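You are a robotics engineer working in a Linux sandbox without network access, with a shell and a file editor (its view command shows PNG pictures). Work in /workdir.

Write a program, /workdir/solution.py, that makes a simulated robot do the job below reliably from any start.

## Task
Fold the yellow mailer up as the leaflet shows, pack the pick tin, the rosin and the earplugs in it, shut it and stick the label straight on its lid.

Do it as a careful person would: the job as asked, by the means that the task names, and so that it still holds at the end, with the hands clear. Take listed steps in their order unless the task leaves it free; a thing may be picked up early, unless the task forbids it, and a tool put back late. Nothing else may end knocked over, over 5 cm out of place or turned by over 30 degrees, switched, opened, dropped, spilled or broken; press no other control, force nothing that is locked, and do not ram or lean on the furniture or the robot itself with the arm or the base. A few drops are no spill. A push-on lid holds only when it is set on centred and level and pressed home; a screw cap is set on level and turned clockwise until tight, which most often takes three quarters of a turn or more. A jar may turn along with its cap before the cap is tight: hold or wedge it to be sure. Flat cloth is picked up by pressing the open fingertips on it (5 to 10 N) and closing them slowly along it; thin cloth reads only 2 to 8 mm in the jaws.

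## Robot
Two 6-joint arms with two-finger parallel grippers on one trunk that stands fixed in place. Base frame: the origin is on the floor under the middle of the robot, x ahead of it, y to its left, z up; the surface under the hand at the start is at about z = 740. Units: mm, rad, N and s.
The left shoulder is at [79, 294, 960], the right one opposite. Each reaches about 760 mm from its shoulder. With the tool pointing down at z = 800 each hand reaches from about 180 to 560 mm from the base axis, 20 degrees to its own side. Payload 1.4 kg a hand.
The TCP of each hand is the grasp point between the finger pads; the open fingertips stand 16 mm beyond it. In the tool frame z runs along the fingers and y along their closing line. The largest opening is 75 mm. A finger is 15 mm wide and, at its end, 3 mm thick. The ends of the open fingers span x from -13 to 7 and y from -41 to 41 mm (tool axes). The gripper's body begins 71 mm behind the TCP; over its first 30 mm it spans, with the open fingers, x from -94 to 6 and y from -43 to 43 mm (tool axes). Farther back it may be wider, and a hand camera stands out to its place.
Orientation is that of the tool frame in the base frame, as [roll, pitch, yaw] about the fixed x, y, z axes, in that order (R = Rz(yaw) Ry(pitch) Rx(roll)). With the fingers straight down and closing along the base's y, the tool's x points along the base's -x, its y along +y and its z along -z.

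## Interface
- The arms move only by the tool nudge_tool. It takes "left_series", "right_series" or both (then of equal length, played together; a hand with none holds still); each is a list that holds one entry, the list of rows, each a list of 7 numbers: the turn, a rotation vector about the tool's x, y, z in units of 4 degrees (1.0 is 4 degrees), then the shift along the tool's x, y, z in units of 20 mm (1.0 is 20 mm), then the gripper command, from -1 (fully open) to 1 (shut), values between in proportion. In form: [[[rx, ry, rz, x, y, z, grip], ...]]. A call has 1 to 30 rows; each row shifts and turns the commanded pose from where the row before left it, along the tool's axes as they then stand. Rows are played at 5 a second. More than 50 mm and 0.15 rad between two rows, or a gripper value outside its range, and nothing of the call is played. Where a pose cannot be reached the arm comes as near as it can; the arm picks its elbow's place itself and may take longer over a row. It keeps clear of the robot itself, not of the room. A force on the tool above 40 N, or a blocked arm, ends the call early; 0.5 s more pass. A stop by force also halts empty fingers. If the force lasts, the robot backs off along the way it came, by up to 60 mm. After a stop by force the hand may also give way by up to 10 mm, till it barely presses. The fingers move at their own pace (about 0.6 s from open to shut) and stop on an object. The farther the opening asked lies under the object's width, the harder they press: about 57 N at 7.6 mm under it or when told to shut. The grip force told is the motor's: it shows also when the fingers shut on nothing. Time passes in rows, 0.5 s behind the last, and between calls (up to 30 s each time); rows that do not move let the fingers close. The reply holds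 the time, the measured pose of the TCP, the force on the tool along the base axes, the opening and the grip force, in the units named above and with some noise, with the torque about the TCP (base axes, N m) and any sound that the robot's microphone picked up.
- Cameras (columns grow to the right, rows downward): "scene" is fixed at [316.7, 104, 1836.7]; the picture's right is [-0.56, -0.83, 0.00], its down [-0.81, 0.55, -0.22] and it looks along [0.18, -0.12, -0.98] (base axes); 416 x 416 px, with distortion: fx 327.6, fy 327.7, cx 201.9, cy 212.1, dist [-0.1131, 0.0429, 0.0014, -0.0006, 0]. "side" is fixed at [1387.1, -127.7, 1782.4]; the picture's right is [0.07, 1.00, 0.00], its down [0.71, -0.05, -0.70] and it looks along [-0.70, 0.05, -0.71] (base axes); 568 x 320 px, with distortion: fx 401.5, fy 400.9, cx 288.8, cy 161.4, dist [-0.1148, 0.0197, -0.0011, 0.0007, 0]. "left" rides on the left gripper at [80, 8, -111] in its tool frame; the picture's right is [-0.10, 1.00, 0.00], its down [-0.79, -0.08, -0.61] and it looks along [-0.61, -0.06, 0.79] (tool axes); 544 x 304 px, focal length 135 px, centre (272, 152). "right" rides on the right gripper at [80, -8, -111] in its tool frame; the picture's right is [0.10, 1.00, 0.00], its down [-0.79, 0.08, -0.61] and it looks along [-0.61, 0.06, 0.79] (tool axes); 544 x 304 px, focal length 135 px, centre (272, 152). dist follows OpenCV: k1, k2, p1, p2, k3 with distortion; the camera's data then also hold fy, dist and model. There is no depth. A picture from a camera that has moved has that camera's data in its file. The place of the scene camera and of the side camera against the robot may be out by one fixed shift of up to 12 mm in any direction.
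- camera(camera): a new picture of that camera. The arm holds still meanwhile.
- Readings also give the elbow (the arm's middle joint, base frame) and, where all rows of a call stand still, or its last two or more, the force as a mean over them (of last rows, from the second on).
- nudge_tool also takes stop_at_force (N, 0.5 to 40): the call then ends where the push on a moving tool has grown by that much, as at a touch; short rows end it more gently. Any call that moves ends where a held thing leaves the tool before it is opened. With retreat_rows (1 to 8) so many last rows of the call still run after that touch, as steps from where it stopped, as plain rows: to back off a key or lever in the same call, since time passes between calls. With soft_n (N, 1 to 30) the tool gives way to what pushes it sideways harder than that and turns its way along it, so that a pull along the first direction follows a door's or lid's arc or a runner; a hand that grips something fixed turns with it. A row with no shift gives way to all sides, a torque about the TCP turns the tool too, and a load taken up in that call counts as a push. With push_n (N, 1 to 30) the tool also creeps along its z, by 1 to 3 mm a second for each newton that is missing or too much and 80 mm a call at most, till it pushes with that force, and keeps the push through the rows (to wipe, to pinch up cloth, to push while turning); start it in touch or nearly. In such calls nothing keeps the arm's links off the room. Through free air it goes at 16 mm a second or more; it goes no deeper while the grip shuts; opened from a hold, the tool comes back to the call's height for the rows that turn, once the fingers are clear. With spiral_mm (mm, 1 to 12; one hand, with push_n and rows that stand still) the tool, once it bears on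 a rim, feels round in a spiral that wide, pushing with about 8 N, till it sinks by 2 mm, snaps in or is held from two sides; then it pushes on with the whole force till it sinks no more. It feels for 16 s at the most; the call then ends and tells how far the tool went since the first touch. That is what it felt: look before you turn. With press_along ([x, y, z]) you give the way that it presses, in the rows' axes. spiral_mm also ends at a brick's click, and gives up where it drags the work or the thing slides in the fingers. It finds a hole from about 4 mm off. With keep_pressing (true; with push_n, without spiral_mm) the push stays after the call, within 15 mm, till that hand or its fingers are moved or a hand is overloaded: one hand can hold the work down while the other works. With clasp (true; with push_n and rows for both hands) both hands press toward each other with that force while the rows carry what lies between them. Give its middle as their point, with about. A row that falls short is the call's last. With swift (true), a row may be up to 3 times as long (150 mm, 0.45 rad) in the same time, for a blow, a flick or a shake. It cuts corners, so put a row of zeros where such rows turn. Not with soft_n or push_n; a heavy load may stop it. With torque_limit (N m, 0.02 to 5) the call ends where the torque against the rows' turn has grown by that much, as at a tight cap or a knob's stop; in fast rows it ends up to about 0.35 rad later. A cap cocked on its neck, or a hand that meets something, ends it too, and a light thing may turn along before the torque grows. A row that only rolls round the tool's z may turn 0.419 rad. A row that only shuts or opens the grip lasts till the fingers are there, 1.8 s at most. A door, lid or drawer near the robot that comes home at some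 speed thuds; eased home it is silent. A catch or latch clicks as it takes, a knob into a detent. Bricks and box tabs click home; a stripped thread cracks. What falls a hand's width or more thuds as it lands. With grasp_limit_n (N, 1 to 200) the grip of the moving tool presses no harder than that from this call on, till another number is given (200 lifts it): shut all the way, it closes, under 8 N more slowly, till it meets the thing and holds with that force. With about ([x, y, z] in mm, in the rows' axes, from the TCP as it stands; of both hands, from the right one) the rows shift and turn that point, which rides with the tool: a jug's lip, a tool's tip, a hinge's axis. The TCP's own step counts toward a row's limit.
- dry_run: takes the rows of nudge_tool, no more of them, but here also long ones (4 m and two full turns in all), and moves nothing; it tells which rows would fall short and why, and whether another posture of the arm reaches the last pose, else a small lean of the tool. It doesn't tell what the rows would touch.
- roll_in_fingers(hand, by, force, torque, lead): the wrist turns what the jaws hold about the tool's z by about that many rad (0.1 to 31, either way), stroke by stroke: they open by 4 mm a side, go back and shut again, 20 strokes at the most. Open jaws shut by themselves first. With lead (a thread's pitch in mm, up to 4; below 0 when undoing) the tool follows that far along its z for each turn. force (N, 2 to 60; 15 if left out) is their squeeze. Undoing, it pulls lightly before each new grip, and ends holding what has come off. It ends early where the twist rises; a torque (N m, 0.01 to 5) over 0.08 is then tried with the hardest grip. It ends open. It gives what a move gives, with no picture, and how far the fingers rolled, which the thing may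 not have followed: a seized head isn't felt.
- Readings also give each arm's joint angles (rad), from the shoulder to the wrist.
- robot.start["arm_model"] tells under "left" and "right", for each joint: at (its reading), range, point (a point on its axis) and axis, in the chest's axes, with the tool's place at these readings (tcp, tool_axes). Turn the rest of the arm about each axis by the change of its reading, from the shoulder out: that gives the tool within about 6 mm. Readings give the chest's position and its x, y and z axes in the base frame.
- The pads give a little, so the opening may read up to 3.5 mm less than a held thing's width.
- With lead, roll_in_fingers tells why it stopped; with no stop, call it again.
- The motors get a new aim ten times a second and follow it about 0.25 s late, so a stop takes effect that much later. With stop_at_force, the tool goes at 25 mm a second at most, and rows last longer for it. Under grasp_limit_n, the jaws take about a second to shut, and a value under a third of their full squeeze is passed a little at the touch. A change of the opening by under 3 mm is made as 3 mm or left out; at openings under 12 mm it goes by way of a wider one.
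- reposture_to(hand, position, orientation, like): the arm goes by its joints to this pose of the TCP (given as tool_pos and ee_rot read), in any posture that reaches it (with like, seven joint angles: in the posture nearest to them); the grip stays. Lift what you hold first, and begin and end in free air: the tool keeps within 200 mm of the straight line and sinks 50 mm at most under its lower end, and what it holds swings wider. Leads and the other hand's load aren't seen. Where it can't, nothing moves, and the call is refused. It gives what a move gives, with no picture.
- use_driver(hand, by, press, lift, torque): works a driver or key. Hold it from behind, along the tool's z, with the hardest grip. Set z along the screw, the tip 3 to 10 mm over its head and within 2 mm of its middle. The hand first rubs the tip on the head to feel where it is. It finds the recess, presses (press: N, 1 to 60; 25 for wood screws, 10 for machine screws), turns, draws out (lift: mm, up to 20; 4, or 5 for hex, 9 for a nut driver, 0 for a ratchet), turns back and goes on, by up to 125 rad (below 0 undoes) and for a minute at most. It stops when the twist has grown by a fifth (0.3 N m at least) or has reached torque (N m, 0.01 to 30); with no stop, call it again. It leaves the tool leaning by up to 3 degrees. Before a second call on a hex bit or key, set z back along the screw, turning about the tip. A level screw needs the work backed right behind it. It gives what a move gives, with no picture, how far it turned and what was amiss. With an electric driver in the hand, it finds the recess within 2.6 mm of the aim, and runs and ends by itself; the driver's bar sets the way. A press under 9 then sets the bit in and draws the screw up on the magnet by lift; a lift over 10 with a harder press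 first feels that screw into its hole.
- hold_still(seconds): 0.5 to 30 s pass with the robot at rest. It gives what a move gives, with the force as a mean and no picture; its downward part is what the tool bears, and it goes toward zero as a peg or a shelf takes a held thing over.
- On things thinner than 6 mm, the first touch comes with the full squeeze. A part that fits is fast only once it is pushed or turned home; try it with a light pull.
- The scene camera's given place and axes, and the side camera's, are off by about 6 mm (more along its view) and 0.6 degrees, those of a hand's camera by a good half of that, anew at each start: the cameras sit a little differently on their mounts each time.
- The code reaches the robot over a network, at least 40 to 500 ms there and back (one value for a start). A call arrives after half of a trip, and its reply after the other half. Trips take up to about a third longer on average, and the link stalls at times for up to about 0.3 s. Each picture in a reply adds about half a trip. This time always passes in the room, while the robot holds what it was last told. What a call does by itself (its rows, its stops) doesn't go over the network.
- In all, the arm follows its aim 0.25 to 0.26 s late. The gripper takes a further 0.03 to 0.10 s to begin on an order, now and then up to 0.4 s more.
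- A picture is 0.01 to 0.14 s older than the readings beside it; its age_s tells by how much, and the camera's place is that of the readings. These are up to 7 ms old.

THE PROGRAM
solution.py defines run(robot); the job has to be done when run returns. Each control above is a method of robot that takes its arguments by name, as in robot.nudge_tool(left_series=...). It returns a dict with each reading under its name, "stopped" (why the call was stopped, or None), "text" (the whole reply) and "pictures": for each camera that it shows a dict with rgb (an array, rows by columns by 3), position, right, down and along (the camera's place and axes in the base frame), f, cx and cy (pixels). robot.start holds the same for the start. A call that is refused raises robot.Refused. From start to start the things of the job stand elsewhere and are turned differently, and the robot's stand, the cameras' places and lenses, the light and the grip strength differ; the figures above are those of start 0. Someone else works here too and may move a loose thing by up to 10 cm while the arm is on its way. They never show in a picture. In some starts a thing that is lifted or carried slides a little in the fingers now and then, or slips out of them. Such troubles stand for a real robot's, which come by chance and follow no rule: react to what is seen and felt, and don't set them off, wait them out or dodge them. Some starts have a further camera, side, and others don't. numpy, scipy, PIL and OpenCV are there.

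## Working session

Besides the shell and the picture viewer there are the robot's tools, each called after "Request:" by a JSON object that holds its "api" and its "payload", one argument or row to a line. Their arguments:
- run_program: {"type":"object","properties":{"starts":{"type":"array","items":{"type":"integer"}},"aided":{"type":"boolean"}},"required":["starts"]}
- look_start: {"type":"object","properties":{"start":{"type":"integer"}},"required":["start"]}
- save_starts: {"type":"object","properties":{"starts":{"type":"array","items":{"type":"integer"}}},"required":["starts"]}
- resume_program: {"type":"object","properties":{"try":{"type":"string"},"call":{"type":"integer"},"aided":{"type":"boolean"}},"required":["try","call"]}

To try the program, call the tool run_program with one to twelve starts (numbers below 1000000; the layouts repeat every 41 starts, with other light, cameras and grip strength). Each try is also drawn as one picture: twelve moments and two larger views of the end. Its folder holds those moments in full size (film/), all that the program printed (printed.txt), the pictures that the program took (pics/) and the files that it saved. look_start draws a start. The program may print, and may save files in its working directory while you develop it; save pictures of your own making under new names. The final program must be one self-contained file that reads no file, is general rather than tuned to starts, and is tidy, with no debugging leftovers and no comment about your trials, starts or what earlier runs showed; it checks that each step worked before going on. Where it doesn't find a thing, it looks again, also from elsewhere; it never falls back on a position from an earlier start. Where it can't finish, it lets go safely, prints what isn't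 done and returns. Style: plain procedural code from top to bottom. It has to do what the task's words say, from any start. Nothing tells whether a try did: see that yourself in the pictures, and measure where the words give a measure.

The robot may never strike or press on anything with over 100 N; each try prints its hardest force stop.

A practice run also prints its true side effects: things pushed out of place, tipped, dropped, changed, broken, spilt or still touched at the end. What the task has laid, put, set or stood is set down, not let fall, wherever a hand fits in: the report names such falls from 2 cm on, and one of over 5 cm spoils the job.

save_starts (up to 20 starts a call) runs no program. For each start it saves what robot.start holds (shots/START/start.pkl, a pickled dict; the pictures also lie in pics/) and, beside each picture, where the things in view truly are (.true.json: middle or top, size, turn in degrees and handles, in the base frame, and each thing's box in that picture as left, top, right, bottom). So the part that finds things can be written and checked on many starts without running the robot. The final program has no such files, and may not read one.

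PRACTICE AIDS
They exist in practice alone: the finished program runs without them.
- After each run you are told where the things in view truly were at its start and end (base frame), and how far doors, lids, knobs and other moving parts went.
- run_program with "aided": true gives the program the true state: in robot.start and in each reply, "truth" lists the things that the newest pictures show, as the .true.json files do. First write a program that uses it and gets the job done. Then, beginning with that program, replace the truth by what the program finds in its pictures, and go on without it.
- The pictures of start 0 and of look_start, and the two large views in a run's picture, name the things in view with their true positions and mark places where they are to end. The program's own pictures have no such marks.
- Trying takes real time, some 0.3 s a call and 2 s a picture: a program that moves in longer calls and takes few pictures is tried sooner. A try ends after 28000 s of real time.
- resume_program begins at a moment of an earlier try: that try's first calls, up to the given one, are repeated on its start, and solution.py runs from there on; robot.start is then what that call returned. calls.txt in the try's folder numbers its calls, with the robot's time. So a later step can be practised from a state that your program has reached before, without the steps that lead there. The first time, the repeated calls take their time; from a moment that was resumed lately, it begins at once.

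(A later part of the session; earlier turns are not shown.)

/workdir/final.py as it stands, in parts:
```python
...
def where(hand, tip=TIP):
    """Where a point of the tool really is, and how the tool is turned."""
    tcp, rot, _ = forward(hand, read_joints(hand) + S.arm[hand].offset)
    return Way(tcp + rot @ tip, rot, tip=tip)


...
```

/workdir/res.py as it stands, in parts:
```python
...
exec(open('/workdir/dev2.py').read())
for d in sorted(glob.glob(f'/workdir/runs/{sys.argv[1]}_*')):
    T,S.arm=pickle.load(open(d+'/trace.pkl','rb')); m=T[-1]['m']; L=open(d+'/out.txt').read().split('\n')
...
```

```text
truly, at the end (base frame, mm): yellow mailer middle [387.0, -27.0, 741.0], turned -67.0 degrees; pick tin middle [407.0, -52.0, 751.0], turned 21.0 degrees; yellow mailer inside top [390.0, -26.0, 743.0], turned -67.0 degrees; rosin middle [383.0, 13.0, 751.0], turned 21.0 degrees; earplugs middle [400.0, -42.0, 768.0], turned -158.0 degrees; label middle [398.0, -47.0, 815.0], turned -68.0 degrees; yellow mailer right wall top middle [426.0, -120.0, 816.0], turned to 88.1 degrees (shut 90.0, open 0.0); yellow mailer left wall top middle [347.0, 65.0, 816.0], turned to 83.3 degrees (shut 90.0, open 0.0); yellow mailer right front ear middle [395.0, -132.0, 777.0], turned to 89.5 degrees (shut 90.0, open 0.0); yellow mailer left back ear middle [377.0, 77.0, 777.0], turned to 89.5 degrees (shut 90.0, open 0.0); yellow mailer right outer wall middle [427.0, -123.0, 779.0], turned to 89.6 degrees (shut 90.0, open 0.0); yellow mailer right lid wing middle [424.0, -112.0, 786.0], turned to 89.2 degrees (shut 90.0, open 0.0); yellow mailer left outer wall middle [346.0, 68.0, 779.0], turned to 89.7 degrees (shut 90.0, open 0.0); yellow mailer left lid wing middle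 [352.0, 58.0, 786.0], turned to 89.8 degrees (shut 90.0, open 0.0); yellow mailer right inner wall middle [424.0, -116.0, 779.0], turned to 91.4 degrees (shut 90.0, open 0.0); yellow mailer left inner wall middle [349.0, 61.0, 780.0], turned to 96.1 degrees (shut 90.0, open 0.0)
truly, parts that move: yellow mailer left inner wall turns from 90 (shut) to 0 (open) degrees: 0 at the start, 0 to 133 on the way, 96.1 at the end; yellow mailer front wall turns from 90 (shut) to 0 (open) degrees: 0 at the start, 0 to 142.6 on the way, 89.3 at the end; yellow mailer left wall top turns from 90 (shut) to 0 (open) degrees: 0 at the start, -2.7 to 86 on the way, 83.3 at the end; yellow mailer back wall turns from 90 (shut) to 0 (open) degrees: -0 at the start, -0.2 to 142.1 on the way, 91 at the end; yellow mailer left outer wall turns from 90 (shut) to 0 (open) degrees: -0 at the start, -0 to 91.2 on the way, 89.7 at the end; yellow mailer right outer wall turns from 90 (shut) to 0 (open) degrees: -0 at the start, -3.4 to 90.4 on the way, 89.6 at the end; yellow mailer right front ear turns from 90 (shut) to 0 (open) degrees: -0 at the start, -24.2 to 146.1 on the way, 89.5 at the end; yellow mailer left front ear turns from 90 (shut) to 0 (open) degrees: -0 at the start, -1.2 to 143.1 on the way, 89.5 at the end

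start 134: the program ran to its end; ended at 1866 s after 867 calls; force stops 0; side effects: none; picture: runs/096_start134/film.png
truly, at the start (base frame, mm): yellow mailer middle [324.0, -109.0, 741.0], turned -107.0 degrees; pick tin middle [279.0, 236.0, 748.0], turned -55.0 degrees; yellow mailer inside top [327.0, -110.0, 743.0], turned -107.0 degrees; rosin middle [473.0, 308.0, 748.0], turned 14.0 degrees; earplugs middle [389.0, 202.0, 748.0], turned -101.0 degrees; label middle [360.0, -515.0, 815.0], turned -63.0 degrees; yellow mailer right back ear middle [377.0, -258.0, 741.0], turned to 0.0 degrees (shut 90.0, open 0.0); yellow mailer right outer wall middle [282.0, -243.0, 741.0], turned to -0.0 degrees (shut 90.0, open 0.0); yellow mailer left front ear middle [271.0, 40.0, 741.0], turned to -0.0 degrees (shut 90.0, open 0.0); yellow mailer left inner wall middle [389.0, 102.0, 741.0], turned to 0.0 degrees (shut 90.0, open 0.0); yellow mailer left wall top middle [377.0, 64.0, 741.0], turned to 0.0 degrees (shut 90.0, open 0.0); yellow mailer back wall middle [415.0, -137.0, 741.0], turned to -0.0 degrees (shut 90.0, open 0.0); yellow mailer left outer wall middle [365.0, 25.0, 741.0], turned to -0.0 degrees (shut 90.0, open 0.0); yellow mailer right wall top middle [270.0, -281.0, 741.0], turned to 0.0 degrees (shut 90.0, open 0.0); yellow mailer right inner wall middle [258.0, -319.0, 741.0], turned to 0.0 degrees (shut 90.0, open 0.0); yellow mailer right front ear middle [196.0, -201.0, 741.0], turned to -0.0 degrees (shut 90.0, open 0.0)
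truly, at the end (base frame, mm): yellow mailer middle [375.0, -19.0, 741.0], turned -65.0 degrees; pick tin middle [395.0, -43.0, 751.0], turned 23.0 degrees; yellow mailer inside top [378.0, -17.0, 743.0], turned -65.0 degrees; rosin middle [365.0, 18.0, 751.0], turned 23.0 degrees; earplugs middle [385.0, -35.0, 768.0], turned -157.0 degrees; label middle [387.0, -39.0, 815.0], turned -65.0 degrees; yellow mailer left wall top middle [333.0, 72.0, 816.0], turned to 86.1 degrees (shut 90.0, open 0.0); yellow mailer right wall top middle [417.0, -110.0, 816.0], turned to 80.9 degrees (shut 90.0, open 0.0); yellow mailer right front ear middle [387.0, -124.0, 777.0], turned to 89.5 degrees (shut 90.0, open 0.0); yellow mailer left back ear middle [362.0, 85.0, 777.0], turned to 89.5 degrees (shut 90.0, open 0.0); yellow mailer left outer wall middle [331.0, 75.0, 779.0], turned to 89.6 degrees (shut 90.0, open 0.0); yellow mailer right outer wall middle [418.0, -113.0, 779.0], turned to 89.7 degrees (shut 90.0, open 0.0); yellow mailer left lid wing middle [338.0, 66.0, 786.0], turned to 89.2 degrees (shut 90.0, open 0.0); yellow mailer right inner wall middle [415.0, -106.0, 780.0], turned to 98.5 degrees (shut 90.0, open 0.0); yellow mailer right lid wing middle [415.0, -100.0, 786.0], turned to 93.1 degrees (shut 90.0, open 0.0); yellow mailer left inner wall middle [334.0, 69.0, 780.0], turned to 93.3 degrees (shut 90.0, open 0.0)
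truly, parts that move: yellow mailer right back ear turns from 90 (shut) to 0 (open) degrees: 0 at the start, -1.2 to 148 on the way, 89.5 at the end; yellow mailer right outer wall turns from 90 (shut) to 0 (open) degrees: -0 at the start, -3.1 to 90.4 on the way, 89.7 at the end; yellow mailer left front ear turns from 90 (shut) to 0 (open) degrees: -0 at the start, -1.3 to 147.1 on the way, 89.5 at the end; yellow mailer left inner wall turns from 90 (shut) to 0 (open) degrees: 0 at the start, 0 to 130.3 on the way, 93.3 at the end; yellow mailer left wall top turns from 90 (shut) to 0 (open) degrees: 0 at the start, -2.7 to 89.3 on the way, 86.1 at the end; yellow mailer back wall turns from 90 (shut) to 0 (open) degrees: -0 at the start, -0 to 142.2 on the way, 90.8 at the end; yellow mailer left outer wall turns from 90 (shut) to 0 (open) degrees: -0 at the start, -0 to 91 on the way, 89.6 at the end; yellow mailer right wall top turns from 90 (shut) to 0 (open) degrees: 0 at the start, -2.7 to 81.1 on the way, 80.9 at the end

start 160: the program ran to its end; ended at 1844 s after 785 calls; force stops 0; side effects: none; picture: runs/096_start160/film.png
truly, at the start (base frame, mm): yellow mailer middle [301.0, -33.0, 741.0], turned -100.0 degrees; pick tin middle [218.0, 243.0, 748.0], turned -98.0 degrees; yellow mailer inside top [304.0, -34.0, 743.0], turned -100.0 degrees; rosin middle [449.0, 275.0, 748.0], turned -176.0 degrees; earplugs middle [328.0, 312.0, 748.0], turned -103.0 degrees; label middle [304.0, -417.0, 815.0], turned -76.0 degrees; yellow mailer right outer wall middle [275.0, -171.0, 741.0], turned to -0.0 degrees (shut 90.0, open 0.0); yellow mailer right back ear middle [371.0, -175.0, 741.0], turned to 0.0 degrees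 (shut 90.0, open 0.0); yellow mailer back wall middle [395.0, -50.0, 741.0], turned to -0.0 degrees (shut 90.0, open 0.0); yellow mailer right wall top middle [268.0, -211.0, 741.0], turned to 0.0 degrees (shut 90.0, open 0.0); yellow mailer right front ear middle [185.0, -141.0, 741.0], turned to -0.0 degrees (shut 90.0, open 0.0); yellow mailer front wall middle [206.0, -16.0, 741.0], turned to 0.0 degrees (shut 90.0, open 0.0); yellow mailer right inner wall middle [261.0, -250.0, 741.0], turned to 0.0 degrees (shut 90.0, open 0.0); yellow mailer right lid wing middle [466.0, -185.0, 741.0], turned to 0.0 degrees (shut 90.0, open 0.0); yellow mailer lid middle [488.0, -67.0, 741.0], turned to -0.0 degrees (shut 90.0, open 0.0); yellow mailer left back ear middle [416.0, 74.0, 741.0], turned to 0.0 degrees (shut 90.0, open 0.0)
truly, at the end (base frame, mm): yellow mailer middle [389.0, -23.0, 741.0], turned -65.0 degrees; pick tin middle [407.0, -43.0, 751.0], turned 24.0 degrees; yellow mailer inside top [393.0, -21.0, 743.0], turned -65.0 degrees; earplugs middle [405.0, -38.0, 768.0], turned -157.0 degrees; label middle [398.0, -40.0, 815.0], turned -65.0 degrees; yellow mailer left wall top middle [348.0, 68.0, 816.0], turned to 83.7 degrees (shut 90.0, open 0.0); yellow mailer right wall top middle [431.0, -114.0, 816.0], turned to 88.4 degrees (shut 90.0, open 0.0); yellow mailer left back ear middle [377.0, 81.0, 777.0], turned to 89.5 degrees (shut 90.0, open 0.0); yellow mailer right front ear middle [401.0, -128.0, 777.0], turned to 89.5 degrees (shut 90.0, open 0.0); yellow mailer left outer wall middle [346.0, 71.0, 779.0], turned to 89.7 degrees (shut 90.0, open 0.0); yellow mailer left lid wing middle [352.0, 62.0, 786.0], turned to 89.2 degrees (shut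 90.0, open 0.0); yellow mailer right outer wall middle [433.0, -117.0, 779.0], turned to 89.6 degrees (shut 90.0, open 0.0); yellow mailer left inner wall middle [349.0, 64.0, 780.0], turned to 95.7 degrees (shut 90.0, open 0.0); yellow mailer right lid wing middle [429.0, -106.0, 786.0], turned to 89.9 degrees (shut 90.0, open 0.0); yellow mailer right inner wall middle [430.0, -111.0, 779.0], turned to 91.0 degrees (shut 90.0, open 0.0); yellow mailer left front ear middle [318.0, 54.0, 777.0], turned to 89.5 degrees (shut 90.0, open 0.0)
truly, parts that move: yellow mailer right outer wall turns from 90 (shut) to 0 (open) degrees: -0 at the start, -0 to 90.4 on the way, 89.6 at the end; yellow mailer right back ear turns from 90 (shut) to 0 (open) degrees: 0 at the start, -1.1 to 145.2 on the way, 89.5 at the end; yellow mailer back wall turns from 90 (shut) to 0 (open) degrees: -0 at the start, -0.4 to 141.7 on the way, 90.9 at the end; yellow mailer right wall top turns from 90 (shut) to 0 (open) degrees: 0 at the start, -2.7 to 89.6 on the way, 88.4 at the end; yellow mailer right front ear turns from 90 (shut) to 0 (open) degrees: -0 at the start, -24.1 to 146.9 on the way, 89.5 at the end; yellow mailer front wall turns from 90 (shut) to 0 (open) degrees: 0 at the start, 0 to 140.2 on the way, 89.4 at the end; yellow mailer right inner wall turns from 90 (shut) to 0 (open) degrees: 0 at the start, 0 to 138.9 on the way, 91 at the end; yellow mailer right lid wing turns from 90 (shut) to 0 (open) degrees: 0 at the start, 0 to 150.9 on the way, 89.9 at the end
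raising the front wall: the fingers missed the card
packing the pick tin: the fingers do not hold the pick tin

start 162: the program ran to its end; ended at 1670 s after 744 calls; force stops 1, the hardest at 40 N; side effects: none; picture: runs/096_start162/film.png
truly, at the start (base frame, mm): yellow mailer middle [319.0, -11.0, 741.0], turned -40.0 degrees; pick tin middle [232.0, 358.0, 748.0], turned -104.0 degrees; yellow mailer inside top [322.0, -8.0, 743.0], turned -40.0 degrees; rosin middle [437.0, 302.0, 748.0], turned -132.0 degrees; earplugs middle [315.0, 333.0, 748.0], turned -89.0 degrees; label middle [312.0, -380.0, 815.0], turned -94.0 degrees; yellow mailer front wall middle [257.0, -84.0, 741.0], turned to 0.0 degrees (shut 90.0, open 0.0); yellow mailer left front ear middle [162.0, -2.0, 741.0], turned to -0.0 degrees (shut 90.0, open 0.0); yellow mailer left lid wing middle [351.0, 211.0, 741.0], turned to 0.0 degrees (shut 90.0, open 0.0); yellow mailer right front ear middle [355.0, -165.0, 741.0], turned to -0.0 degrees (shut 90.0, open 0.0); yellow mailer left outer wall middle [212.0, 80.0, 741.0], turned to -0.0 degrees (shut 90.0, open 0.0); yellow mailer left back ear middle [284.0, 143.0, 741.0], turned to 0.0 degrees (shut 90.0, open 0.0); yellow mailer right outer wall middle [427.0, -102.0, 741.0], turned to -0.0 degrees (shut 90.0, open 0.0); yellow mailer back wall middle [382.0, 62.0, 741.0], turned to -0.0 degrees (shut 90.0, open 0.0); yellow mailer left wall top middle [181.0, 106.0, 741.0], turned to 0.0 degrees (shut 90.0, open 0.0); yellow mailer right wall top middle [457.0, -128.0, 741.0], turned to 0.0 degrees (shut 90.0, open 0.0)
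truly, at the end (base frame, mm): yellow mailer middle [376.0, -18.0, 741.0], turned -66.0 degrees; pick tin middle [395.0, -42.0, 751.0], turned 23.0 degrees; yellow mailer inside top [379.0, -16.0, 743.0], turned -66.0 degrees; rosin middle [366.0, 18.0, 751.0], turned -157.0 degrees; earplugs middle [403.0, -31.0, 768.0], turned 24.0 degrees; label middle [379.0, -36.0, 815.0], turned -66.0 degrees; yellow mailer left wall top middle [335.0, 74.0, 816.0], turned to 85.7 degrees (shut 90.0, open 0.0); yellow mailer right wall top middle [416.0, -110.0, 816.0], turned to 82.4 degrees (shut 90.0, open 0.0); yellow mailer left back ear middle [365.0, 87.0, 777.0], turned to 89.5 degrees (shut 90.0, open 0.0); yellow mailer right front ear middle [386.0, -123.0, 777.0], turned to 89.5 degrees (shut 90.0, open 0.0); yellow mailer left outer wall middle [334.0, 77.0, 779.0], turned to 89.6 degrees (shut 90.0, open 0.0); yellow mailer left lid wing middle [341.0, 66.0, 786.0], turned to 91.1 degrees (shut 90.0, open 0.0); yellow mailer left inner wall middle [337.0, 70.0, 780.0], turned to 93.7 degrees (shut 90.0, open 0.0); yellow mailer right outer wall middle [417.0, -113.0, 779.0], turned to 89.7 degrees (shut 90.0, open 0.0); yellow mailer right lid wing middle [415.0, -102.0, 786.0], turned to 89.2 degrees (shut 90.0, open 0.0); yellow mailer right inner wall middle [415.0, -106.0, 780.0], turned to 97.0 degrees (shut 90.0, open 0.0)
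truly, parts that move: yellow mailer front wall turns from 90 (shut) to 0 (open) degrees: 0 at the start, 0 to 140.7 on the way, 89.4 at the end; yellow mailer left front ear turns from 90 (shut) to 0 (open) degrees: -0 at the start, -1.2 to 152.2 on the way, 89.5 at the end; yellow mailer left lid wing turns from 90 (shut) to 0 (open) degrees: 0 at the start, -30.4 to 153.2 on the way, 91.1 at the end; yellow mailer right front ear turns from 90 (shut) to 0 (open) degrees: -0 at the start, -24.3 to 147.6 on the way, 89.5 at the end; yellow mailer left outer wall turns from 90 (shut) to 0 (open) degrees: -0 at the start, -0.1 to 91.7 on the way, 89.6 at the end; yellow mailer left back ear turns from 90 (shut) to 0 (open) degrees: 0 at the start, -13.6 to 142.9 on the way, 89.5 at the end; yellow mailer right outer wall turns from 90 (shut) to 0 (open) degrees: -0 at the start, -0 to 90.4 on the way, 89.7 at the end; yellow mailer back wall turns from 90 (shut) to 0 (open) degrees: -0 at the start, -0.4 to 141.6 on the way, 90.8 at the end
```

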